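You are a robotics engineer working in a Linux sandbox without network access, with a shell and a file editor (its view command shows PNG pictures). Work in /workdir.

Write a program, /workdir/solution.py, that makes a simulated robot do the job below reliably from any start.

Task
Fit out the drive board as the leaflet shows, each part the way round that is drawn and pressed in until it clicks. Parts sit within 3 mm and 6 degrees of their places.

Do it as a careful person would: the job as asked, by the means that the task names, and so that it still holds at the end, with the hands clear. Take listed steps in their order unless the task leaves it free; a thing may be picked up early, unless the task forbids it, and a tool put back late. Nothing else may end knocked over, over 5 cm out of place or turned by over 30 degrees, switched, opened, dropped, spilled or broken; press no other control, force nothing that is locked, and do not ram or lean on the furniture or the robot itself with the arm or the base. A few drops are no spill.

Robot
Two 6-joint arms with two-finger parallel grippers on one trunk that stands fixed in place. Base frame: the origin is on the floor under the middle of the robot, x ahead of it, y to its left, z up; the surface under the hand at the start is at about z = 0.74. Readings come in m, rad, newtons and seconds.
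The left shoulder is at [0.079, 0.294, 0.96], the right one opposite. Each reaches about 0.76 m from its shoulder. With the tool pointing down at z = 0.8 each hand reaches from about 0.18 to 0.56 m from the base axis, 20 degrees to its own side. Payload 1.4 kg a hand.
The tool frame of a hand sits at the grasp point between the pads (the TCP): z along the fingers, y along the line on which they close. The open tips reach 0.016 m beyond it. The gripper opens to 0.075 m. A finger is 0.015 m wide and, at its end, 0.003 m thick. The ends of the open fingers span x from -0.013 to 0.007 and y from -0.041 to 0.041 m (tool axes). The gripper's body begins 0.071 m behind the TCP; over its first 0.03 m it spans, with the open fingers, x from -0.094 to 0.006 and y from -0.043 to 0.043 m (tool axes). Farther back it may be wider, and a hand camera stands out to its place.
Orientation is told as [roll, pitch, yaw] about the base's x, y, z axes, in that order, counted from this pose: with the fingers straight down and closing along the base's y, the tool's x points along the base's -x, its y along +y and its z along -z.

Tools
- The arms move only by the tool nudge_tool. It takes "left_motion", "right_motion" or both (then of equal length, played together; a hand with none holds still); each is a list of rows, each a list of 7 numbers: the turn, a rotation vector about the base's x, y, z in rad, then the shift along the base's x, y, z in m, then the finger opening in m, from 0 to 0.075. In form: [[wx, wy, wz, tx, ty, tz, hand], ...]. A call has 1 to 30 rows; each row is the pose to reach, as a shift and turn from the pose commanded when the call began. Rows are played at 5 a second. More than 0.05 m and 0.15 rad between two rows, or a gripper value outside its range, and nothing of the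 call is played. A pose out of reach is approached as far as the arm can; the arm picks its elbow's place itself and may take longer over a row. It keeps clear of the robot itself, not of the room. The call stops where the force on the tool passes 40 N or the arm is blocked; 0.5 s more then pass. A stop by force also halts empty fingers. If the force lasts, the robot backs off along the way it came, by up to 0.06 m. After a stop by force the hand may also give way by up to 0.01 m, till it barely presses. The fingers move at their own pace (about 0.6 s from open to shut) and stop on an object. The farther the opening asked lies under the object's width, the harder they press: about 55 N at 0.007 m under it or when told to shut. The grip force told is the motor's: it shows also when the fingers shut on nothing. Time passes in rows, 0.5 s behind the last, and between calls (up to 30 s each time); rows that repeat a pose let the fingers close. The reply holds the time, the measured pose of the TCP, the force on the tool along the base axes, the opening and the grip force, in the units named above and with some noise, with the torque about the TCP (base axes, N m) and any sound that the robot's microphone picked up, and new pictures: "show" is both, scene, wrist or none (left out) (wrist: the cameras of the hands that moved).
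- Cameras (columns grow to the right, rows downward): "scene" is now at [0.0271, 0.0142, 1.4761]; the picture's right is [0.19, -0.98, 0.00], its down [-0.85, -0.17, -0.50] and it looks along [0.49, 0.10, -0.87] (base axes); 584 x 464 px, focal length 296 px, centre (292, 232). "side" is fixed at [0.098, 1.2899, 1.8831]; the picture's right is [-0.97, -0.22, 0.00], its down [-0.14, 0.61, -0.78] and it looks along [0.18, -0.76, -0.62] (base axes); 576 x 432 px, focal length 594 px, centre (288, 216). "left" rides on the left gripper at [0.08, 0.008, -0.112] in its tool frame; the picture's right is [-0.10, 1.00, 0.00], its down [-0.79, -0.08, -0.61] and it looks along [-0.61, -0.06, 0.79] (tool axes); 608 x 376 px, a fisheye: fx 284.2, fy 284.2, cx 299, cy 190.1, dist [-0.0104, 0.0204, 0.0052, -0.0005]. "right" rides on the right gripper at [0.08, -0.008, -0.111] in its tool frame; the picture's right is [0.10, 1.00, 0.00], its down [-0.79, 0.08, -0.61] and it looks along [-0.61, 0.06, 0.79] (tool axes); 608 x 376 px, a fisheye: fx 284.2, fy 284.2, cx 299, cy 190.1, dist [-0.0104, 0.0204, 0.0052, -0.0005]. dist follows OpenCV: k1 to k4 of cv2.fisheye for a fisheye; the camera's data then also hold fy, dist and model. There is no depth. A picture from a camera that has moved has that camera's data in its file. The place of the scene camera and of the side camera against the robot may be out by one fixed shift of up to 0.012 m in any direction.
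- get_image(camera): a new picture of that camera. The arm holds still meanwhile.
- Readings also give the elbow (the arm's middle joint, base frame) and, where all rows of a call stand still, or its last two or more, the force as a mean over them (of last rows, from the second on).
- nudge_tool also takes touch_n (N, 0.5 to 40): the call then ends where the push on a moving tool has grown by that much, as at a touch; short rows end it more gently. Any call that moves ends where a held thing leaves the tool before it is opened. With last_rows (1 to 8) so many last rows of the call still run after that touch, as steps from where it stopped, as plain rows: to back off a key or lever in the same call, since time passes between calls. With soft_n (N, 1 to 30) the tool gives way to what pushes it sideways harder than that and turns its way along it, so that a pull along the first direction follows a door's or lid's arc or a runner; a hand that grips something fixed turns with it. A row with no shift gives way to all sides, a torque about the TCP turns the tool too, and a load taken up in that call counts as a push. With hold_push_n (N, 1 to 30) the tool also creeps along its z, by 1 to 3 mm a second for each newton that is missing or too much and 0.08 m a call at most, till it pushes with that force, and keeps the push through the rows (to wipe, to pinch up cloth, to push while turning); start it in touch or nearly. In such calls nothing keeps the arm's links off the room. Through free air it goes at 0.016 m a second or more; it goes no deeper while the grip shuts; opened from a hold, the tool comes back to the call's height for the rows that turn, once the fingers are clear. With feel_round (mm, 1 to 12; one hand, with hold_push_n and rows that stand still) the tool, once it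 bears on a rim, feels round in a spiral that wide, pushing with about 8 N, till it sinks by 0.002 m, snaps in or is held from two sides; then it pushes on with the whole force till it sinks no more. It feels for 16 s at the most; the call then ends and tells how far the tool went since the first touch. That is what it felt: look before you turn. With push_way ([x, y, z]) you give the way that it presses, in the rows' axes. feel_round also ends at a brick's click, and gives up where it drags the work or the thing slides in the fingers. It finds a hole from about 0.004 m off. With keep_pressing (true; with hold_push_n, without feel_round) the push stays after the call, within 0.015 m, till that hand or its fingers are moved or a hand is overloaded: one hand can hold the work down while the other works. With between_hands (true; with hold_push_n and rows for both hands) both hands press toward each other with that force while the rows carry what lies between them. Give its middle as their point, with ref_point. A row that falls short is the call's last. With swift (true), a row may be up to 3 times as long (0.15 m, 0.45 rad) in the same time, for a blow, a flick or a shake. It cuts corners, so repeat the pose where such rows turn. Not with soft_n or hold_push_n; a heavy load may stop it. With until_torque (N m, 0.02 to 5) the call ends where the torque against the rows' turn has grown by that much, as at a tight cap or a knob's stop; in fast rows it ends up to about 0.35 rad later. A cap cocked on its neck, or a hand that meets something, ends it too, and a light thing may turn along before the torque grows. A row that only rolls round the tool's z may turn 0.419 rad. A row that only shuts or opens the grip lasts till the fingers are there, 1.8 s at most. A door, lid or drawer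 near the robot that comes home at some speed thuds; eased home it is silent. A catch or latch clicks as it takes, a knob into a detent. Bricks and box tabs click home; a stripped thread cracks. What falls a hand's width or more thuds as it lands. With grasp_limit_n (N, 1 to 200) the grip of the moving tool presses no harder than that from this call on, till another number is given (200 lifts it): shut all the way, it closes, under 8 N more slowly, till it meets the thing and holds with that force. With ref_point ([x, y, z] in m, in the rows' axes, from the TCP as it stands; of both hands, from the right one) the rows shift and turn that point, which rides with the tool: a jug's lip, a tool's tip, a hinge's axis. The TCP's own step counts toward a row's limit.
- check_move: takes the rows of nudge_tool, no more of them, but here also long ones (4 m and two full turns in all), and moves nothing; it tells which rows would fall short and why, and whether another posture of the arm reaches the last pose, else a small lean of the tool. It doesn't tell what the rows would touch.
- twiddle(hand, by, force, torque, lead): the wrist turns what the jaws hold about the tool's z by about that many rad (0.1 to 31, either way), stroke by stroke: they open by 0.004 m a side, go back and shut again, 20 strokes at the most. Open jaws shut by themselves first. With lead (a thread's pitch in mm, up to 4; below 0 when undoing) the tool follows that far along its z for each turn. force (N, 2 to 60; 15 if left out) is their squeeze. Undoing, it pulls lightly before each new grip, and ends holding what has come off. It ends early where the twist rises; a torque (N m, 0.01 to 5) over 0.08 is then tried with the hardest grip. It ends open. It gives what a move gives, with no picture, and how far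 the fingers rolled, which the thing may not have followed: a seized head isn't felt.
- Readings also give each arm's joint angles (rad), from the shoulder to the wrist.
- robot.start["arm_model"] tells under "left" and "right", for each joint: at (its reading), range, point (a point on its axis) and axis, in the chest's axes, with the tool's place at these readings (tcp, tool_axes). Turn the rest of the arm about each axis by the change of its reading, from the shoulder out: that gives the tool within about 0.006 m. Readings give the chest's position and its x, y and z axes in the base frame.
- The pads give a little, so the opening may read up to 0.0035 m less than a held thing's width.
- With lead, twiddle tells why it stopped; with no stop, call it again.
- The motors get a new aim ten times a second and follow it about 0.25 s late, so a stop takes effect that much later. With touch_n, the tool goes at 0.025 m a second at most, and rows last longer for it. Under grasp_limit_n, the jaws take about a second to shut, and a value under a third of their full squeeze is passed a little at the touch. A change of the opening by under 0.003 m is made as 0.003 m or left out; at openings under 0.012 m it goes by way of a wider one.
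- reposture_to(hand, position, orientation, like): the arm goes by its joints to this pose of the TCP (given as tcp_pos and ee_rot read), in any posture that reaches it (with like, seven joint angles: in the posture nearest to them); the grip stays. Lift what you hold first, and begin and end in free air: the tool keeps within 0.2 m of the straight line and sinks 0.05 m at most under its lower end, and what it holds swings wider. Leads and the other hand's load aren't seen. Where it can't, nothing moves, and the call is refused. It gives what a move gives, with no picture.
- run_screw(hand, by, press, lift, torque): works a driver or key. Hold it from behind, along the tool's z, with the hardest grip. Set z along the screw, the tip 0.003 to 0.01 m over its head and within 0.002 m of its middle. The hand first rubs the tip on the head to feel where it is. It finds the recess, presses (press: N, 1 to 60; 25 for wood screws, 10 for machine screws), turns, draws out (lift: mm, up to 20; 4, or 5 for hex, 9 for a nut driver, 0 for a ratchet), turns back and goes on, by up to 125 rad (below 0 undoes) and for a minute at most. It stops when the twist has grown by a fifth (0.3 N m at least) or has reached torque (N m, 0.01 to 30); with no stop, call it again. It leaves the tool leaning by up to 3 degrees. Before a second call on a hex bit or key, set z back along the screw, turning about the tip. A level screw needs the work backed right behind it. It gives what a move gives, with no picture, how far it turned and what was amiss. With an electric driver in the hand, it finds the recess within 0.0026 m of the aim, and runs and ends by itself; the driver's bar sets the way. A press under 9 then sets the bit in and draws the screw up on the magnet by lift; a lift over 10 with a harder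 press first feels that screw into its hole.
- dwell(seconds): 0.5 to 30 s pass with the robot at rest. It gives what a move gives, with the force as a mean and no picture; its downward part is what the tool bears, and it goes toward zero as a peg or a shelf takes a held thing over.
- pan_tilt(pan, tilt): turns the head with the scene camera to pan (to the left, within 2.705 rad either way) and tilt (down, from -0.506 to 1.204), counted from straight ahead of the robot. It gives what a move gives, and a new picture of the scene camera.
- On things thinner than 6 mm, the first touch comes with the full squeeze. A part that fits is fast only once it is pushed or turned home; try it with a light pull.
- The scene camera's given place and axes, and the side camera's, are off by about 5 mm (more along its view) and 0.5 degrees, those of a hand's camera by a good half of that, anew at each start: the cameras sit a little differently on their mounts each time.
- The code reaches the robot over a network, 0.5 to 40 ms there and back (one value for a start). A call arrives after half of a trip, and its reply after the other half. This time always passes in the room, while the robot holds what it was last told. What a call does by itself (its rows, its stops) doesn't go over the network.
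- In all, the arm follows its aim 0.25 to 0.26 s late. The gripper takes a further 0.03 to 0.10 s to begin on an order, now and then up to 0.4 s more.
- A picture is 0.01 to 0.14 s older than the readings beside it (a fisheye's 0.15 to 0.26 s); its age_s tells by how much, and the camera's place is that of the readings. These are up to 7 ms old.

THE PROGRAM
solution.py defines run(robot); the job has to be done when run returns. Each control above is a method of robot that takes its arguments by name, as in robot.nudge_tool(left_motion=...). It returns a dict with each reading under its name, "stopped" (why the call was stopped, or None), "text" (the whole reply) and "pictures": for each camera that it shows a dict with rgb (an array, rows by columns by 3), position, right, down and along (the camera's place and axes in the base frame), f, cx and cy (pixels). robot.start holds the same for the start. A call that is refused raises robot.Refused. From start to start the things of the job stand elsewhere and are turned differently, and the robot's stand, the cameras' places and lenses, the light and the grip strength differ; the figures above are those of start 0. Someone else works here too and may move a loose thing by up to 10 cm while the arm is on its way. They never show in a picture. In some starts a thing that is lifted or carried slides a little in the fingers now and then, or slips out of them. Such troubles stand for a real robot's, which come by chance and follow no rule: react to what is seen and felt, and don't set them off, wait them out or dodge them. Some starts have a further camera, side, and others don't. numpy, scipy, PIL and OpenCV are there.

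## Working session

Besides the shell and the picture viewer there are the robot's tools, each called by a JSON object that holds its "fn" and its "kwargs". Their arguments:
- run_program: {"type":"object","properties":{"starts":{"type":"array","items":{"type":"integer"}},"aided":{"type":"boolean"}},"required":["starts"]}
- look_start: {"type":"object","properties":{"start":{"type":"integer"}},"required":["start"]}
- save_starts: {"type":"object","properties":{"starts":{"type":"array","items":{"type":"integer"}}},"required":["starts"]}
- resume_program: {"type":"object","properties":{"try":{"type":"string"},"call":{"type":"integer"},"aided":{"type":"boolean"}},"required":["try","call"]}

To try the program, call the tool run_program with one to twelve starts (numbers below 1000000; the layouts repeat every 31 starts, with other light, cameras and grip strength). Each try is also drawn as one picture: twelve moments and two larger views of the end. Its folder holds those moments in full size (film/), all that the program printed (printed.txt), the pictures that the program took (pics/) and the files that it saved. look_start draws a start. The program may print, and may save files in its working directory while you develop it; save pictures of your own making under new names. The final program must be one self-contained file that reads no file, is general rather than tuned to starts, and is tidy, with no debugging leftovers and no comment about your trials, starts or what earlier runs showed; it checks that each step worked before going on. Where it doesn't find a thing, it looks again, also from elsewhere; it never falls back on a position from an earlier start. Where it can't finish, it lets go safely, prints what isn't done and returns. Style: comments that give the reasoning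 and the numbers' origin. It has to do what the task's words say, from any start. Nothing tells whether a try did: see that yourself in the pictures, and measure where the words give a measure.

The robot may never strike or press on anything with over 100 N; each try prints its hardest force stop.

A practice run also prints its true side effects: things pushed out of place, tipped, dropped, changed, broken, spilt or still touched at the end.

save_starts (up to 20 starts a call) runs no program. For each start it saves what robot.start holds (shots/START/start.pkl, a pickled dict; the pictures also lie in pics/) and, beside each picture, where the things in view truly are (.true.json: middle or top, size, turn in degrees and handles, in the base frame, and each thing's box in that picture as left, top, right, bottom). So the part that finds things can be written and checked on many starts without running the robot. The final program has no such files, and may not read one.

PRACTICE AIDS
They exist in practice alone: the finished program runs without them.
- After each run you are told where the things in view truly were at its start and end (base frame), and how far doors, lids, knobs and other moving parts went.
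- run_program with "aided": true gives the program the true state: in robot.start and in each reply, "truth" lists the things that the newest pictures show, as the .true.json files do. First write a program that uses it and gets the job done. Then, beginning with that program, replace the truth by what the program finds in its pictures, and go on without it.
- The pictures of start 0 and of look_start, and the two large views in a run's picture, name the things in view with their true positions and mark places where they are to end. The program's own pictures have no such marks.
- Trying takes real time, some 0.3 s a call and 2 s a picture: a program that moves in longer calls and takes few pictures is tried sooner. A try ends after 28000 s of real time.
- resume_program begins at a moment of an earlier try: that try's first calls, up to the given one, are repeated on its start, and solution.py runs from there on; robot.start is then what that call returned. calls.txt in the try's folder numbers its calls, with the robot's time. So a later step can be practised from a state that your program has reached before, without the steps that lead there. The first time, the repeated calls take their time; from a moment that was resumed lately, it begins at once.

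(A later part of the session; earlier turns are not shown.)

View /workdir/runs/028_start211/film.png

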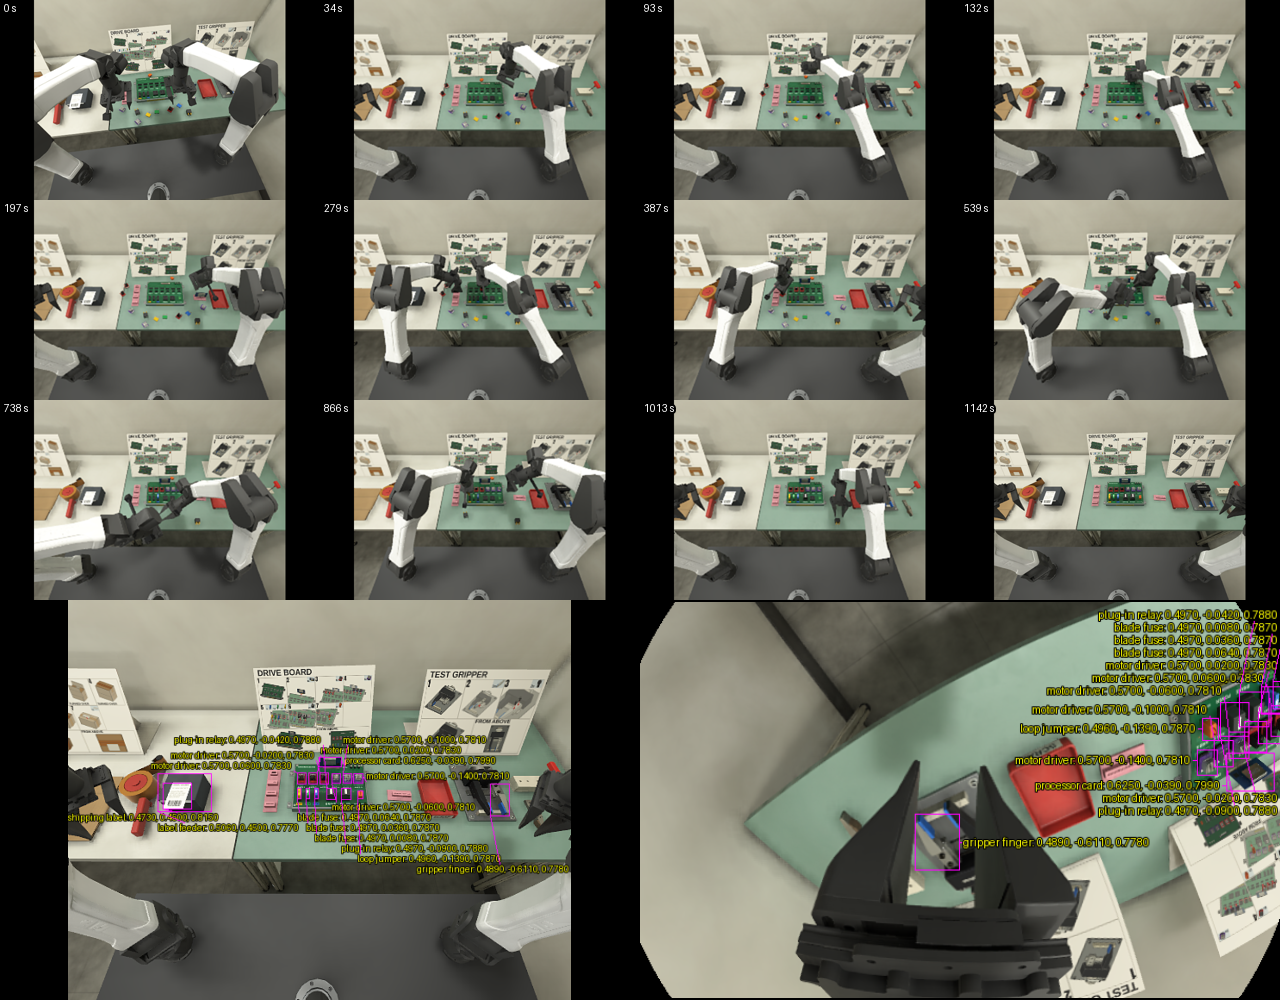

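{"fn": "run_program", "kwargs": {"starts": [219,220,221,222,223,224,225,226,227,228,229,230]}}

```text
start 219: the program ran to its end; ended at 1427 s after 773 calls; force stops 0; side effects: none; picture: runs/029_start219/film.png
truly, at the start (base frame, m): processor card middle [0.513, -0.106, 0.776], turned -92.0 degrees; motor driver middle [0.289, 0.305, 0.755], turned -97.0 degrees; motor driver middle [0.429, -0.081, 0.755], turned -59.0 degrees; motor driver middle [0.272, -0.039, 0.755], turned 1.0 degrees; motor driver middle [0.349, -0.169, 0.753], turned 25.0 degrees; motor driver middle [0.625, 0.359, 0.753], turned 14.0 degrees; motor driver middle [0.321, 0.134, 0.753], turned 57.0 degrees; blade fuse middle [0.622, 0.182, 0.745], turned -132.0 degrees; blade fuse middle [0.34, 0.037, 0.745], turned 99.0 degrees; blade fuse middle [0.553, 0.289, 0.749], turned -91.0 degrees; plug-in relay middle [0.417, -0.147, 0.754], turned 176.0 degrees; plug-in relay middle [0.619, 0.045, 0.754], turned -97.0 degrees; loop jumper middle [0.3, 0.203, 0.747], turned -170.0 degrees; fuse holder middle [0.498, 0.32, 0.75], turned -91.0 degrees; card stand middle [0.516, -0.106, 0.748], turned -92.0 degrees; scrap tray middle [0.455, -0.26, 0.754], turned -90.0 degrees
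truly, at the end (base frame, m): processor card middle [0.572, 0.11, 0.798], turned -90.0 degrees; motor driver middle [0.52, 0.13, 0.783], turned -90.0 degrees; motor driver middle [0.52, 0.17, 0.783], turned -90.0 degrees; motor driver middle [0.52, 0.21, 0.783], turned -90.0 degrees; motor driver middle [0.52, 0.01, 0.781], turned -90.0 degrees; motor driver middle [0.52, 0.05, 0.781], turned -90.0 degrees; motor driver middle [0.52, 0.09, 0.781], turned -90.0 degrees; blade fuse middle [0.447, 0.214, 0.787], turned 90.0 degrees; blade fuse middle [0.447, 0.186, 0.787], turned 90.0 degrees; blade fuse middle [0.447, 0.158, 0.787], turned -90.0 degrees; plug-in relay middle [0.447, 0.06, 0.788], turned 90.0 degrees; plug-in relay middle [0.447, 0.108, 0.788], turned -90.0 degrees; loop jumper middle [0.447, 0.01, 0.786], turned -90.0 degrees; gripper finger middle [0.439, -0.461, 0.778], turned -90.0 degrees; shipping label middle [0.423, 0.6, 0.815], turned -90.0 degrees; cracked finger middle [0.389, -0.577, 0.75], turned -90.0 degrees
Trying again: the processor card is out of reach
Trying again: the processor card isn't where it was
Trying again: the left hand didn't get the yellow fuse as meant
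Trying again: the left arm fell short of its way
Trying again: the loop jumper isn't where it was
All parts are in and have clicked.

start 220: the program ran to its end; ended at 1065 s after 644 calls; force stops 0; side effects: none; picture: runs/029_start220/film.png
truly, at the start (base frame, m): processor card middle [0.672, -0.209, 0.776], turned -121.0 degrees; motor driver middle [0.368, -0.084, 0.755], turned 170.0 degrees; motor driver middle [0.425, -0.196, 0.755], turned -7.0 degrees; motor driver middle [0.371, 0.125, 0.755], turned -129.0 degrees; motor driver middle [0.387, -0.302, 0.753], turned 16.0 degrees; motor driver middle [0.348, -0.161, 0.753], turned -97.0 degrees; motor driver middle [0.423, 0.003, 0.753], turned -76.0 degrees; blade fuse middle [0.408, 0.189, 0.745], turned 10.0 degrees; blade fuse middle [0.54, 0.117, 0.745], turned -66.0 degrees; blade fuse middle [0.678, 0.065, 0.745], turned -166.0 degrees; plug-in relay middle [0.535, -0.24, 0.754], turned -5.0 degrees; plug-in relay middle [0.367, -0.211, 0.754], turned -4.0 degrees; loop jumper middle [0.719, 0.165, 0.747], turned 9.0 degrees; fuse holder middle [0.545, 0.165, 0.75], turned -90.0 degrees; shipping label middle [0.473, 0.45, 0.815], turned -90.0 degrees; label feeder middle [0.506, 0.45, 0.777], turned -90.0 degrees
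truly, at the end (base frame, m): processor card middle [0.624, -0.04, 0.798], turned -90.0 degrees; motor driver middle [0.57, 0.02, 0.783], turned -90.0 degrees; motor driver middle [0.57, -0.02, 0.783], turned -90.0 degrees; motor driver middle [0.57, 0.06, 0.783], turned -90.0 degrees; motor driver middle [0.57, -0.1, 0.781], turned -90.0 degrees; motor driver middle [0.57, -0.14, 0.781], turned -90.0 degrees; motor driver middle [0.57, -0.06, 0.781], turned -90.0 degrees; blade fuse middle [0.497, 0.064, 0.787], turned -90.0 degrees; blade fuse middle [0.497, 0.036, 0.787], turned 90.0 degrees; blade fuse middle [0.497, 0.008, 0.787], turned -90.0 degrees; plug-in relay middle [0.497, -0.09, 0.788], turned -90.0 degrees; plug-in relay middle [0.496, -0.042, 0.788], turned -90.0 degrees; loop jumper middle [0.497, -0.14, 0.786], turned -90.0 degrees; shipping label middle [0.473, 0.45, 0.815], turned -90.0 degrees; label feeder middle [0.506, 0.45, 0.777], turned -90.0 degrees; gripper finger middle [0.489, -0.611, 0.778], turned -90.0 degrees
Trying again: the green fuse has slid in the left hand
Trying again: the loop jumper lies otherwise than it seemed
All parts are in and have clicked.

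start 221: the program ran to its end; ended at 1049 s after 643 calls; force stops 0; side effects: none; picture: runs/029_start221/film.png
truly, at the start (base frame, m): processor card middle [0.488, -0.266, 0.776], turned -81.0 degrees; motor driver middle [0.258, 0.163, 0.755], turned -57.0 degrees; motor driver middle [0.307, 0.108, 0.755], turned -87.0 degrees; motor driver middle [0.265, -0.204, 0.755], turned 51.0 degrees; motor driver middle [0.306, -0.101, 0.753], turned 63.0 degrees; motor driver middle [0.24, -0.081, 0.753], turned -17.0 degrees; motor driver middle [0.422, -0.221, 0.753], turned -58.0 degrees; blade fuse middle [0.264, 0.23, 0.745], turned 33.0 degrees; blade fuse middle [0.278, 0.024, 0.745], turned -173.0 degrees; blade fuse middle [0.589, 0.188, 0.745], turned 103.0 degrees; plug-in relay middle [0.368, -0.279, 0.754], turned 21.0 degrees; plug-in relay middle [0.565, -0.283, 0.754], turned 98.0 degrees; loop jumper middle [0.588, 0.074, 0.747], turned -104.0 degrees; card stand middle [0.49, -0.266, 0.748], turned -81.0 degrees; fuse holder middle [0.445, 0.165, 0.75], turned -90.0 degrees; scrap tray middle [0.405, -0.41, 0.754], turned -90.0 degrees
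truly, at the end (base frame, m): processor card middle [0.524, -0.04, 0.798], turned -90.0 degrees; motor driver middle [0.47, 0.02, 0.783], turned -90.0 degrees; motor driver middle [0.47, -0.02, 0.783], turned -90.0 degrees; motor driver middle [0.47, 0.06, 0.783], turned -90.0 degrees; motor driver middle [0.47, -0.1, 0.781], turned -89.0 degrees; motor driver middle [0.47, -0.14, 0.781], turned -90.0 degrees; motor driver middle [0.47, -0.06, 0.781], turned -90.0 degrees; blade fuse middle [0.397, 0.064, 0.787], turned -90.0 degrees; blade fuse middle [0.397, 0.036, 0.787], turned 90.0 degrees; blade fuse middle [0.397, 0.008, 0.787], turned 90.0 degrees; plug-in relay middle [0.397, -0.042, 0.788], turned -90.0 degrees; plug-in relay middle [0.396, -0.09, 0.788], turned 90.0 degrees; loop jumper middle [0.397, -0.14, 0.786], turned -90.0 degrees; shipping label middle [0.373, 0.45, 0.815], turned -90.0 degrees; label feeder middle [0.406, 0.45, 0.777], turned -90.0 degrees; gripper finger middle [0.389, -0.611, 0.778], turned -90.0 degrees
Trying again: the green fuse has slid in the right hand
All parts are in and have clicked.

start 222: the program ran to its end; ended at 1284 s after 753 calls; force stops 0; side effects: none; picture: runs/029_start222/film.png
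truly, at the start (base frame, m): processor card middle [0.655, -0.238, 0.776], turned -89.0 degrees; motor driver middle [0.399, -0.018, 0.755], turned -132.0 degrees; motor driver middle [0.413, 0.16, 0.755], turned -60.0 degrees; motor driver middle [0.345, 0.043, 0.755], turned -71.0 degrees; motor driver middle [0.551, -0.181, 0.753], turned 173.0 degrees; motor driver middle [0.431, 0.066, 0.753], turned -87.0 degrees; motor driver middle [0.39, -0.266, 0.753], turned 14.0 degrees; blade fuse middle [0.343, 0.099, 0.745], turned -108.0 degrees; blade fuse middle [0.717, 0.213, 0.745], turned 61.0 degrees; blade fuse middle [0.648, 0.166, 0.745], turned 70.0 degrees; plug-in relay middle [0.445, -0.177, 0.754], turned 163.0 degrees; plug-in relay middle [0.667, 0.066, 0.754], turned -105.0 degrees; loop jumper middle [0.335, 0.18, 0.747], turned -150.0 degrees; gripper finger middle [0.489, -0.561, 0.778], turned -90.0 degrees; fuse holder middle [0.545, 0.215, 0.75], turned -90.0 degrees; socket screw middle [0.513, -0.564, 0.773], turned -90.0 degrees
truly, at the end (base frame, m): processor card middle [0.625, 0.01, 0.798], turned -90.0 degrees; motor driver middle [0.57, 0.03, 0.783], turned -90.0 degrees; motor driver middle [0.57, 0.07, 0.783], turned -90.0 degrees; motor driver middle [0.57, 0.11, 0.784], turned -91.0 degrees; motor driver middle [0.57, -0.09, 0.781], turned -90.0 degrees; motor driver middle [0.57, -0.01, 0.781], turned -90.0 degrees; motor driver middle [0.57, -0.049, 0.781], turned -90.0 degrees; blade fuse middle [0.497, 0.114, 0.787], turned 90.0 degrees; blade fuse middle [0.497, 0.086, 0.787], turned 90.0 degrees; blade fuse middle [0.497, 0.058, 0.787], turned 90.0 degrees; plug-in relay middle [0.497, 0.008, 0.788], turned -90.0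 degrees; plug-in relay middle [0.497, -0.04, 0.788], turned 90.0 degrees; loop jumper middle [0.497, -0.09, 0.786], turned -90.0 degrees; shipping label middle [0.473, 0.5, 0.815], turned -90.0 degrees; label feeder middle [0.506, 0.5, 0.777], turned -90.0 degrees; gripper finger middle [0.489, -0.561, 0.778], turned -90.0 degrees
Trying again: the right arm can't reach so far
Trying again: the yellow fuse isn't where it was
All parts are in and have clicked.

start 223: the program ran to its end; ended at 993 s after 582 calls; force stops 0; side effects: none; picture: runs/029_start223/film.png
truly, at the start (base frame, m): processor card middle [0.564, -0.207, 0.776], turned -90.0 degrees; motor driver middle [0.347, 0.109, 0.755], turned 75.0 degrees; motor driver middle [0.275, -0.108, 0.755], turned -178.0 degrees; motor driver middle [0.286, 0.059, 0.755], turned -13.0 degrees; motor driver middle [0.387, -0.179, 0.753], turned -107.0 degrees; motor driver middle [0.284, 0.142, 0.753], turned -139.0 degrees; motor driver middle [0.287, 0.237, 0.753], turned 105.0 degrees; blade fuse middle [0.362, 0.218, 0.745], turned -79.0 degrees; blade fuse middle [0.366, 0.049, 0.745], turned -95.0 degrees; blade fuse middle [0.337, -0.007, 0.745], turned -36.0 degrees; plug-in relay middle [0.337, -0.122, 0.754], turned 1.0 degrees; plug-in relay middle [0.497, -0.217, 0.754], turned -159.0 degrees; loop jumper middle [0.385, -0.065, 0.747], turned 173.0 degrees; fuse holder middle [0.495, 0.215, 0.75], turned -90.0 degrees; card stand middle [0.566, -0.207, 0.748], turned -90.0 degrees; scrap tray middle [0.455, -0.36, 0.754], turned -90.0 degrees
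truly, at the end (base frame, m): processor card middle [0.574, 0.01, 0.798], turned -91.0 degrees; motor driver middle [0.52, 0.07, 0.783], turned -90.0 degrees; motor driver middle [0.52, 0.03, 0.783], turned -91.0 degrees; motor driver middle [0.52, 0.11, 0.783], turned -90.0 degrees; motor driver middle [0.52, -0.01, 0.781], turned -90.0 degrees; motor driver middle [0.52, -0.05, 0.781], turned -91.0 degrees; motor driver middle [0.52, -0.09, 0.781], turned -90.0 degrees; blade fuse middle [0.447, 0.114, 0.787], turned -90.0 degrees; blade fuse middle [0.447, 0.086, 0.787], turned 90.0 degrees; blade fuse middle [0.447, 0.058, 0.787], turned 90.0 degrees; plug-in relay middle [0.447, 0.008, 0.788], turned -90.0 degrees; plug-in relay middle [0.447, -0.04, 0.788], turned -90.0 degrees; loop jumper middle [0.447, -0.09, 0.786], turned -91.0 degrees; shipping label middle [0.423, 0.5, 0.815], turned -90.0 degrees; gripper finger middle [0.439, -0.561, 0.778], turned -90.0 degrees; label feeder middle [0.456, 0.5, 0.777], turned -90.0 degrees
Trying again: the red driver isn't where it was
Trying again: the relay has slid in the right hand
All parts are in and have clicked.

start 224: the program ran to its end; ended at 977 s after 590 calls; force stops 0; side effects: none; picture: runs/029_start224/film.png
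truly, at the start (base frame, m): processor card middle [0.596, -0.178, 0.776], turned -58.0 degrees; motor driver middle [0.626, 0.083, 0.755], turned 102.0 degrees; motor driver middle [0.328, -0.004, 0.755], turned 46.0 degrees; motor driver middle [0.351, 0.243, 0.755], turned -61.0 degrees; motor driver middle [0.315, -0.213, 0.753], turned -163.0 degrees; motor driver middle [0.528, 0.348, 0.753], turned -120.0 degrees; motor driver middle [0.384, 0.33, 0.753], turned -1.0 degrees; blade fuse middle [0.363, 0.128, 0.745], turned 112.0 degrees; blade fuse middle [0.354, 0.059, 0.745], turned 34.0 degrees; blade fuse middle [0.466, 0.338, 0.745], turned 157.0 degrees; plug-in relay middle [0.421, -0.178, 0.754], turned 59.0 degrees; plug-in relay middle [0.518, -0.14, 0.754], turned 43.0 degrees; loop jumper middle [0.636, 0.23, 0.747], turned -81.0 degrees; fuse holder middle [0.495, 0.265, 0.75], turned -90.0 degrees; shipping label middle [0.423, 0.55, 0.815], turned -90.0 degrees; label feeder middle [0.456, 0.55, 0.777], turned -90.0 degrees
truly, at the end (base frame, m): processor card middle [0.574, 0.06, 0.799], turned -90.0 degrees; motor driver middle [0.52, 0.16, 0.783], turned -90.0 degrees; motor driver middle [0.52, 0.12, 0.783], turned -90.0 degrees; motor driver middle [0.52, 0.08, 0.783], turned -91.0 degrees; motor driver middle [0.52, -0.04, 0.781], turned -89.0 degrees; motor driver middle [0.52, 0.04, 0.781], turned -90.0 degrees; motor driver middle [0.52, 0.0, 0.781], turned -90.0 degrees; blade fuse middle [0.447, 0.164, 0.787], turned -90.0 degrees; blade fuse middle [0.446, 0.136, 0.787], turned 90.0 degrees; blade fuse middle [0.447, 0.108, 0.787], turned 90.0 degrees; plug-in relay middle [0.447, 0.01, 0.788], turned 90.0 degrees; plug-in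 relay middle [0.447, 0.058, 0.788], turned 90.0 degrees; loop jumper middle [0.447, -0.04, 0.786], turned -89.0 degrees; shipping label middle [0.423, 0.55, 0.815], turned -90.0 degrees; gripper finger middle [0.439, -0.511, 0.778], turned -90.0 degrees; label feeder middle [0.456, 0.55, 0.777], turned -90.0 degrees
Trying again: the yellow fuse has slid in the right hand
Trying again: the relay lies otherwise than it seemed
All parts are in and have clicked.

start 225: the program ran to its end; ended at 1189 s after 733 calls; force stops 1, the hardest at 47 N; side effects: none; picture: runs/029_start225/film.png
truly, at the start (base frame, m): processor card middle [0.622, -0.202, 0.776], turned -90.0 degrees; motor driver middle [0.364, 0.085, 0.755], turned -143.0 degrees; motor driver middle [0.33, 0.232, 0.755], turned -89.0 degrees; motor driver middle [0.427, -0.228, 0.755], turned -94.0 degrees; motor driver middle [0.686, -0.119, 0.753], turned -31.0 degrees; motor driver middle [0.545, 0.275, 0.753], turned 106.0 degrees; motor driver middle [0.401, -0.06, 0.753], turned 40.0 degrees; blade fuse middle [0.636, 0.163, 0.747], turned 90.0 degrees; blade fuse middle [0.451, 0.272, 0.745], turned 22.0 degrees; blade fuse middle [0.422, 0.21, 0.745], turned 156.0 degrees; plug-in relay middle [0.425, -0.146, 0.754], turned -25.0 degrees; plug-in relay middle [0.643, -0.3, 0.754], turned -5.0 degrees; loop jumper middle [0.36, 0.159, 0.747], turned -164.0 degrees; scrap tray middle [0.505, -0.36, 0.754], turned -90.0 degrees; fuse holder middle [0.545, 0.215, 0.75], turned -90.0 degrees; card stand middle [0.625, -0.202, 0.748], turned -90.0 degrees
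truly, at the end (base frame, m): processor card middle [0.624, 0.01, 0.798], turned -91.0 degrees; motor driver middle [0.57, 0.03, 0.783], turned -90.0 degrees; motor driver middle [0.57, 0.07, 0.783], turned -90.0 degrees; motor driver middle [0.57, 0.11, 0.783], turned -90.0 degrees; motor driver middle [0.57, -0.09, 0.781], turned -90.0 degrees; motor driver middle [0.57, -0.05, 0.781], turned -90.0 degrees; motor driver middle [0.57, -0.01, 0.781], turned -90.0 degrees; blade fuse middle [0.497, 0.114, 0.787], turned -90.0 degrees; blade fuse middle [0.497, 0.086, 0.787], turned 90.0 degrees; blade fuse middle [0.497, 0.058, 0.787], turned 90.0 degrees; plug-in relay middle [0.497, 0.008, 0.788], turned -90.0 degrees; plug-in relay middle [0.497, -0.04, 0.788], turned -90.0 degrees; loop jumper middle [0.497, -0.09, 0.786], turned -90.0 degrees; shipping label middle [0.473, 0.5, 0.815], turned -90.0 degrees; gripper finger middle [0.489, -0.561, 0.778], turned -90.0 degrees; label feeder middle [0.506, 0.5, 0.777], turned -90.0 degrees
Trying again: the red driver lies otherwise than it seemed
Trying again: the right arm can't reach so far
Trying again: the right arm fell short of its way
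Trying again: the blue fuse isn't where it was
All parts are in and have clicked.

start 226: the program ran to its end; ended at 1338 s after 724 calls; force stops 0; side effects: none; picture: runs/029_start226/film.png
truly, at the start (base frame, m): processor card middle [0.604, -0.244, 0.776], turned -100.0 degrees; motor driver middle [0.433, 0.042, 0.755], turned -29.0 degrees; motor driver middle [0.392, 0.137, 0.755], turned 165.0 degrees; motor driver middle [0.468, -0.128, 0.755], turned -113.0 degrees; motor driver middle [0.446, 0.142, 0.753], turned -96.0 degrees; motor driver middle [0.397, 0.2, 0.753], turned 122.0 degrees; motor driver middle [0.438, -0.067, 0.753], turned -11.0 degrees; blade fuse middle [0.755, 0.168, 0.745], turned -82.0 degrees; blade fuse middle [0.722, 0.098, 0.745], turned -50.0 degrees; blade fuse middle [0.526, 0.122, 0.745], turned 102.0 degrees; plug-in relay middle [0.495, -0.207, 0.754], turned -56.0 degrees; plug-in relay middle [0.719, 0.028, 0.754], turned 80.0 degrees; loop jumper middle [0.561, 0.22, 0.747], turned -160.0 degrees; shipping label middle [0.523, 0.45, 0.815], turned -90.0 degrees; label feeder middle [0.556, 0.45, 0.777], turned -90.0 degrees; card stand middle [0.606, -0.245, 0.748], turned -100.0 degrees
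truly, at the end (base frame, m): processor card middle [0.675, -0.04, 0.798], turned -90.0 degrees; motor driver middle [0.62, -0.02, 0.783], turned -90.0 degrees; motor driver middle [0.62, 0.06, 0.784], turned -89.0 degrees; motor driver middle [0.62, 0.02, 0.783], turned -90.0 degrees; motor driver middle [0.62, -0.1, 0.781], turned -90.0 degrees; motor driver middle [0.62, -0.139, 0.781], turned -90.0 degrees; motor driver middle [0.62, -0.06, 0.781], turned -90.0 degrees; blade fuse middle [0.547, 0.064, 0.787], turned -90.0 degrees; blade fuse middle [0.547, 0.036, 0.787], turned 90.0 degrees; blade fuse middle [0.547, 0.008, 0.787], turned -90.0 degrees; plug-in relay middle [0.546, -0.042, 0.788], turned -90.0 degrees; plug-in relay middle [0.547, -0.09, 0.789], turned -90.0 degrees; loop jumper middle [0.547, -0.14, 0.786], turned 91.0 degrees; shipping label middle [0.523, 0.45, 0.815], turned -90.0 degrees; label feeder middle [0.556, 0.45, 0.777], turned -90.0 degrees; gripper finger middle [0.539, -0.611, 0.778], turned -90.0 degrees
Trying again: the loop jumper has slid in the left hand
All parts are in and have clicked.

start 227: the program ran to its end; ended at 798 s after 436 calls; force stops 0; side effects: none; picture: runs/029_start227/film.png
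truly, at the start (base frame, m): processor card middle [0.613, -0.155, 0.776], turned -98.0 degrees; motor driver middle [0.314, 0.025, 0.755], turned 48.0 degrees; motor driver middle [0.448, -0.149, 0.755], turned -93.0 degrees; motor driver middle [0.278, -0.052, 0.755], turned -111.0 degrees; motor driver middle [0.549, -0.136, 0.753], turned 124.0 degrees; motor driver middle [0.345, -0.098, 0.753], turned 31.0 degrees; motor driver middle [0.309, -0.164, 0.753], turned 32.0 degrees; blade fuse middle [0.327, 0.28, 0.745], turned -131.0 degrees; blade fuse middle [0.293, 0.184, 0.745], turned 164.0 degrees; blade fuse middle [0.63, 0.298, 0.745], turned 125.0 degrees; plug-in relay middle [0.359, 0.099, 0.754], turned -23.0 degrees; plug-in relay middle [0.632, 0.047, 0.754], turned 119.0 degrees; loop jumper middle [0.508, 0.208, 0.747], turned -26.0 degrees; scrap tray middle [0.455, -0.31, 0.754], turned -90.0 degrees; fuse holder middle [0.495, 0.265, 0.75], turned -90.0 degrees; card stand middle [0.616, -0.156, 0.748], turned -98.0 degrees
truly, at the end (base frame, m): processor card middle [0.574, 0.06, 0.799], turned -90.0 degrees; motor driver middle [0.52, 0.08, 0.783], turned -90.0 degrees; motor driver middle [0.52, 0.16, 0.783], turned -90.0 degrees; motor driver middle [0.52, 0.12, 0.783], turned -90.0 degrees; motor driver middle [0.52, 0.0, 0.781], turned -90.0 degrees; motor driver middle [0.52, 0.04, 0.781], turned -90.0 degrees; motor driver middle [0.288, -0.107, 0.754], turned 50.0 degrees; blade fuse middle [0.327, 0.28, 0.745], turned -131.0 degrees; blade fuse middle [0.293, 0.184, 0.745], turned 164.0 degrees; blade fuse middle [0.63, 0.298, 0.745], turned 125.0 degrees; plug-in relay middle [0.359, 0.099, 0.754], turned -23.0 degrees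; plug-in relay middle [0.288, -0.238, 0.754], turned 25.0 degrees; loop jumper middle [0.508, 0.208, 0.747], turned -26.0 degrees; shipping label middle [0.423, 0.55, 0.815], turned -90.0 degrees; gripper finger middle [0.439, -0.511, 0.778], turned -90.0 degrees; socket screw middle [0.463, -0.514, 0.773], turned -90.0 degrees
Trying again: the purple driver isn't where it was
Trying again: the purple driver isn't where it was
Trying again: the purple driver isn't where it was
Trying again: the purple driver isn't where it was
Trying again: the purple driver isn't where it was
Trying again: the purple driver isn't where it was
Trying again: the purple driver isn't where it was
Trying again: the purple driver isn't where it was
Trying again: the purple driver isn't where it was
Trying again: the purple driver isn't where it was
Trying again: the purple driver isn't where it was
Not done: purple driver (axis 6), blue fuse (fuse), green fuse (fuse), yellow fuse (fuse), relay (brake), relay (power), loop jumper (stop loop)

start 228: the program ran to its end; ended at 2772 s after 1126 calls; force stops 0; side effects: none; picture: runs/029_start228/film.png
truly, at the start (base frame, m): processor card middle [0.705, -0.279, 0.776], turned -60.0 degrees; motor driver middle [0.405, 0.08, 0.755], turned -110.0 degrees; motor driver middle [0.495, -0.257, 0.755], turned 95.0 degrees; motor driver middle [0.46, 0.017, 0.755], turned -89.0 degrees; motor driver middle [0.565, -0.214, 0.753], turned -148.0 degrees; motor driver middle [0.49, 0.252, 0.753], turned -142.0 degrees; motor driver middle [0.453, -0.115, 0.753], turned 7.0 degrees; blade fuse middle [0.723, -0.01, 0.745], turned -171.0 degrees; blade fuse middle [0.717, 0.2, 0.745], turned -64.0 degrees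; blade fuse middle [0.383, 0.187, 0.745], turned 66.0 degrees; plug-in relay middle [0.594, -0.3, 0.754], turned 10.0 degrees; plug-in relay middle [0.421, -0.247, 0.754], turned -158.0 degrees; loop jumper middle [0.554, 0.104, 0.747], turned 11.0 degrees; fuse holder middle [0.595, 0.165, 0.75], turned -90.0 degrees; gripper finger middle [0.539, -0.611, 0.778], turned -90.0 degrees; scrap tray middle [0.555, -0.41, 0.754], turned -90.0 degrees
truly, at the end (base frame, m): processor card middle [0.675, -0.04, 0.798], turned -90.0 degrees; motor driver middle [0.62, 0.02, 0.783], turned -90.0 degrees; motor driver middle [0.62, 0.06, 0.783], turned -90.0 degrees; motor driver middle [0.62, -0.02, 0.783], turned -90.0 degrees; motor driver middle [0.62, -0.06, 0.781], turned -90.0 degrees; motor driver middle [0.62, -0.14, 0.781], turned -90.0 degrees; motor driver middle [0.62, -0.1, 0.781], turned -91.0 degrees; blade fuse middle [0.547, 0.064, 0.787], turned -90.0 degrees; blade fuse middle [0.547, 0.036, 0.787], turned -90.0 degrees; blade fuse middle [0.547, 0.008, 0.787], turned -90.0 degrees; plug-in relay middle [0.547, -0.042, 0.788], turned -90.0 degrees; plug-in relay middle [0.546, -0.09, 0.788], turned -90.0 degrees; loop jumper middle [0.547, -0.14, 0.786], turned -90.0 degrees; shipping label middle [0.523, 0.45, 0.815], turned -90.0 degrees; label feeder middle [0.556, 0.45, 0.777], turned -90.0 degrees; scrap tray middle [0.537, -0.419, 0.754], turned -88.0 degrees
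Trying again: the loop jumper is out of reach
Trying again: the loop jumper is out of reach
Trying again: the loop jumper is out of reach
Trying again: the loop jumper is out of reach
Trying again: the processor card is out of reach
Trying again: the processor card isn't where it was
Trying again: the red driver isn't where it was
All parts are in and have clicked.

start 229: the program ran to its end; ended at 1093 s after 689 calls; force stops 0; side effects: none; picture: runs/029_start229/film.png
truly, at the start (base frame, m): processor card middle [0.62, -0.231, 0.776], turned -90.0 degrees; motor driver middle [0.35, -0.248, 0.755], turned -158.0 degrees; motor driver middle [0.636, 0.122, 0.755], turned 168.0 degrees; motor driver middle [0.359, 0.053, 0.755], turned 70.0 degrees; motor driver middle [0.417, -0.255, 0.753], turned -156.0 degrees; motor driver middle [0.293, 0.249, 0.753], turned 14.0 degrees; motor driver middle [0.486, -0.215, 0.753], turned -54.0 degrees; blade fuse middle [0.292, 0.193, 0.745], turned 1.0 degrees; blade fuse middle [0.504, 0.179, 0.746], turned -121.0 degrees; blade fuse middle [0.395, 0.233, 0.749], turned -180.0 degrees; plug-in relay middle [0.289, -0.058, 0.754], turned 81.0 degrees; plug-in relay middle [0.412, -0.164, 0.754], turned -54.0 degrees; loop jumper middle [0.509, 0.269, 0.747], turned 39.0 degrees; fuse holder middle [0.495, 0.215, 0.75], turned -90.0 degrees; scrap tray middle [0.455, -0.36, 0.754], turned -90.0 degrees; card stand middle [0.622, -0.231, 0.748], turned -90.0 degrees
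truly, at the end (base frame, m): processor card middle [0.575, 0.01, 0.798], turned -90.0 degrees; motor driver middle [0.52, 0.07, 0.783], turned -90.0 degrees; motor driver middle [0.52, 0.11, 0.784], turned -90.0 degrees; motor driver middle [0.52, 0.03, 0.783], turned -90.0 degrees; motor driver middle [0.52, -0.05, 0.781], turned -91.0 degrees; motor driver middle [0.52, -0.09, 0.781], turned -90.0 degrees; motor driver middle [0.52, -0.01, 0.781], turned -90.0 degrees; blade fuse middle [0.447, 0.114, 0.787], turned -90.0 degrees; blade fuse middle [0.447, 0.086, 0.787], turned 90.0 degrees; blade fuse middle [0.447, 0.058, 0.787], turned -90.0 degrees; plug-in relay middle [0.447, -0.04, 0.788], turned 90.0 degrees; plug-in relay middle [0.447, 0.008, 0.788], turned -90.0 degrees; loop jumper middle [0.447, -0.09, 0.786], turned -90.0 degrees; shipping label middle [0.423, 0.5, 0.815], turned -90.0 degrees; gripper finger middle [0.439, -0.561, 0.778], turned -90.0 degrees; label feeder middle [0.456, 0.5, 0.777], turned -90.0 degrees
Trying again: the green fuse lies otherwise than it seemed
Trying again: the left hand didn't get the green fuse as meant
Trying again: the relay has slid in the left hand
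All parts are in and have clicked.

start 230: the program ran to its end; ended at 1087 s after 660 calls; force stops 0; side effects: none; picture: runs/029_start230/film.png
truly, at the start (base frame, m): processor card middle [0.654, -0.282, 0.776], turned -113.0 degrees; motor driver middle [0.398, 0.003, 0.755], turned 65.0 degrees; motor driver middle [0.348, -0.283, 0.755], turned 154.0 degrees; motor driver middle [0.45, 0.24, 0.755], turned 75.0 degrees; motor driver middle [0.561, -0.251, 0.753], turned -65.0 degrees; motor driver middle [0.319, 0.038, 0.753], turned -111.0 degrees; motor driver middle [0.325, -0.05, 0.753], turned 64.0 degrees; blade fuse middle [0.367, 0.147, 0.745], turned 113.0 degrees; blade fuse middle [0.39, -0.068, 0.745], turned 69.0 degrees; blade fuse middle [0.72, 0.134, 0.745], turned -156.0 degrees; plug-in relay middle [0.384, -0.155, 0.754], turned 95.0 degrees; plug-in relay middle [0.42, -0.224, 0.754], turned 28.0 degrees; loop jumper middle [0.397, 0.062, 0.747], turned 130.0 degrees; fuse holder middle [0.545, 0.165, 0.75], turned -90.0 degrees; shipping label middle [0.473, 0.45, 0.815], turned -90.0 degrees; gripper finger middle [0.489, -0.611, 0.778], turned -90.0 degrees
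truly, at the end (base frame, m): processor card middle [0.624, -0.04, 0.798], turned -90.0 degrees; motor driver middle [0.57, 0.02, 0.783], turned -90.0 degrees; motor driver middle [0.57, 0.06, 0.783], turned -90.0 degrees; motor driver middle [0.57, -0.02, 0.783], turned -90.0 degrees; motor driver middle [0.57, -0.06, 0.781], turned -91.0 degrees; motor driver middle [0.57, -0.14, 0.781], turned -90.0 degrees; motor driver middle [0.57, -0.1, 0.781], turned -89.0 degrees; blade fuse middle [0.497, 0.064, 0.787], turned -90.0 degrees; blade fuse middle [0.497, 0.036, 0.787], turned 90.0 degrees; blade fuse middle [0.497, 0.008, 0.787], turned 90.0 degrees; plug-in relay middle [0.497, -0.042, 0.788], turned -90.0 degrees; plug-in relay middle [0.496, -0.09, 0.788], turned 90.0 degrees; loop jumper middle [0.497, -0.14, 0.786], turned 90.0 degrees; shipping label middle [0.473, 0.45, 0.815], turned -90.0 degrees; label feeder middle [0.506, 0.45, 0.777], turned -90.0 degrees; scrap tray middle [0.505, -0.41, 0.754], turned -90.0 degrees
Trying again: the right hand didn't get the loop jumper as meant
All parts are in and have clicked.
```

```bash
cd /workdir; ls runs/029_start227 | head; ls runs/029_start227/pics | grep png | tail -50; tail -75 runs/029_start227/calls.txt | cut -c1-150; grep -n "isn't where it was" src/*.py; wc -l src/*.py
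```

```text
calls.txt
film
film.png
pics
printed.txt
solution.py
324_right.png
329_right.png
331_right.png
333_right.png
335_right.png
337_right.png
343_right.png
348_right.png
350_right.png
352_right.png
354_right.png
357_right.png
362_right.png
367_right.png
369_right.png
371_right.png
373_right.png
376_right.png
382_right.png
387_right.png
389_right.png
391_right.png
394_right.png
397_right.png
402_right.png
406_right.png
408_right.png
410_right.png
412_right.png
414_right.png
420_right.png
425_right.png
427_right.png
429_right.png
431_right.png
433_right.png
438_right.png
444_right.png
446_right.png
448_right.png
450_right.png
452_right.png
457_right.png
462_right.png
464_right.png
467_right.png
469_right.png
471_right.png
476_right.png
481_right.png
362 666.9 s nudge_tool
363 667.6 s nudge_tool
364 668.8 s nudge_tool
365 669.6 s nudge_tool
366 673.3 s nudge_tool
367 674.0 s nudge_tool
368 685.5 s nudge_tool
369 686.2 s nudge_tool
370 687.4 s nudge_tool
371 688.2 s nudge_tool
372 689.3 s nudge_tool
373 690.6 s nudge_tool
374 692.0 s nudge_tool
375 694.1 s nudge_tool
376 694.8 s nudge_tool
377 696.1 s nudge_tool
378 696.8 s nudge_tool
379 698.2 s nudge_tool
380 699.5 s nudge_tool
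381 700.2 s nudge_tool
382 702.2 s nudge_tool
383 702.9 s nudge_tool
384 706.6 s nudge_tool
385 707.3 s nudge_tool
386 717.4 s nudge_tool
387 718.1 s nudge_tool
388 719.2 s nudge_tool
389 719.9 s nudge_tool
390 721.1 s nudge_tool
391 722.4 s nudge_tool
392 723.8 s nudge_tool
393 725.8 s nudge_tool
394 726.5 s nudge_tool
395 727.8 s nudge_tool
396 728.5 s nudge_tool
397 729.8 s nudge_tool
398 731.2 s nudge_tool
399 731.9 s nudge_tool
400 733.7 s nudge_tool
401 734.5 s nudge_tool
402 738.3 s nudge_tool
403 739.0 s nudge_tool
404 749.6 s nudge_tool
405 750.3 s nudge_tool
406 751.5 s nudge_tool
407 752.2 s nudge_tool
408 753.5 s nudge_tool
409 754.8 s nudge_tool
410 756.1 s nudge_tool
411 758.2 s nudge_tool
412 758.9 s nudge_tool
413 760.2 s nudge_tool
414 760.9 s nudge_tool
415 762.2 s nudge_tool
416 763.6 s nudge_tool
417 764.3 s nudge_tool
418 765.5 s nudge_tool
419 766.2 s nudge_tool
420 769.9 s nudge_tool
421 770.6 s nudge_tool
422 779.8 s nudge_tool
423 780.5 s nudge_tool
424 781.8 s nudge_tool
425 782.5 s nudge_tool
426 783.7 s nudge_tool
427 785.0 s nudge_tool
428 786.4 s nudge_tool
429 788.4 s nudge_tool
430 789.1 s nudge_tool
431 790.4 s nudge_tool
432 791.1 s nudge_tool
433 792.3 s nudge_tool
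434 793.6 s nudge_tool
435 794.3 s nudge_tool
436 797.6 s nudge_tool
src/i_job.py:131:            raise Trouble(f"the {thing.kind.name} isn't where it was")
   104 src/a_geometry.py
   100 src/b_shapes.py
   160 src/c_models.py
   282 src/d_vision.py
   315 src/e_arm.py
   529 src/f_plan.py
   337 src/g_bench.py
   149 src/h_travel.py
   530 src/i_job.py
    11 src/j_run.py
  2517 total
```

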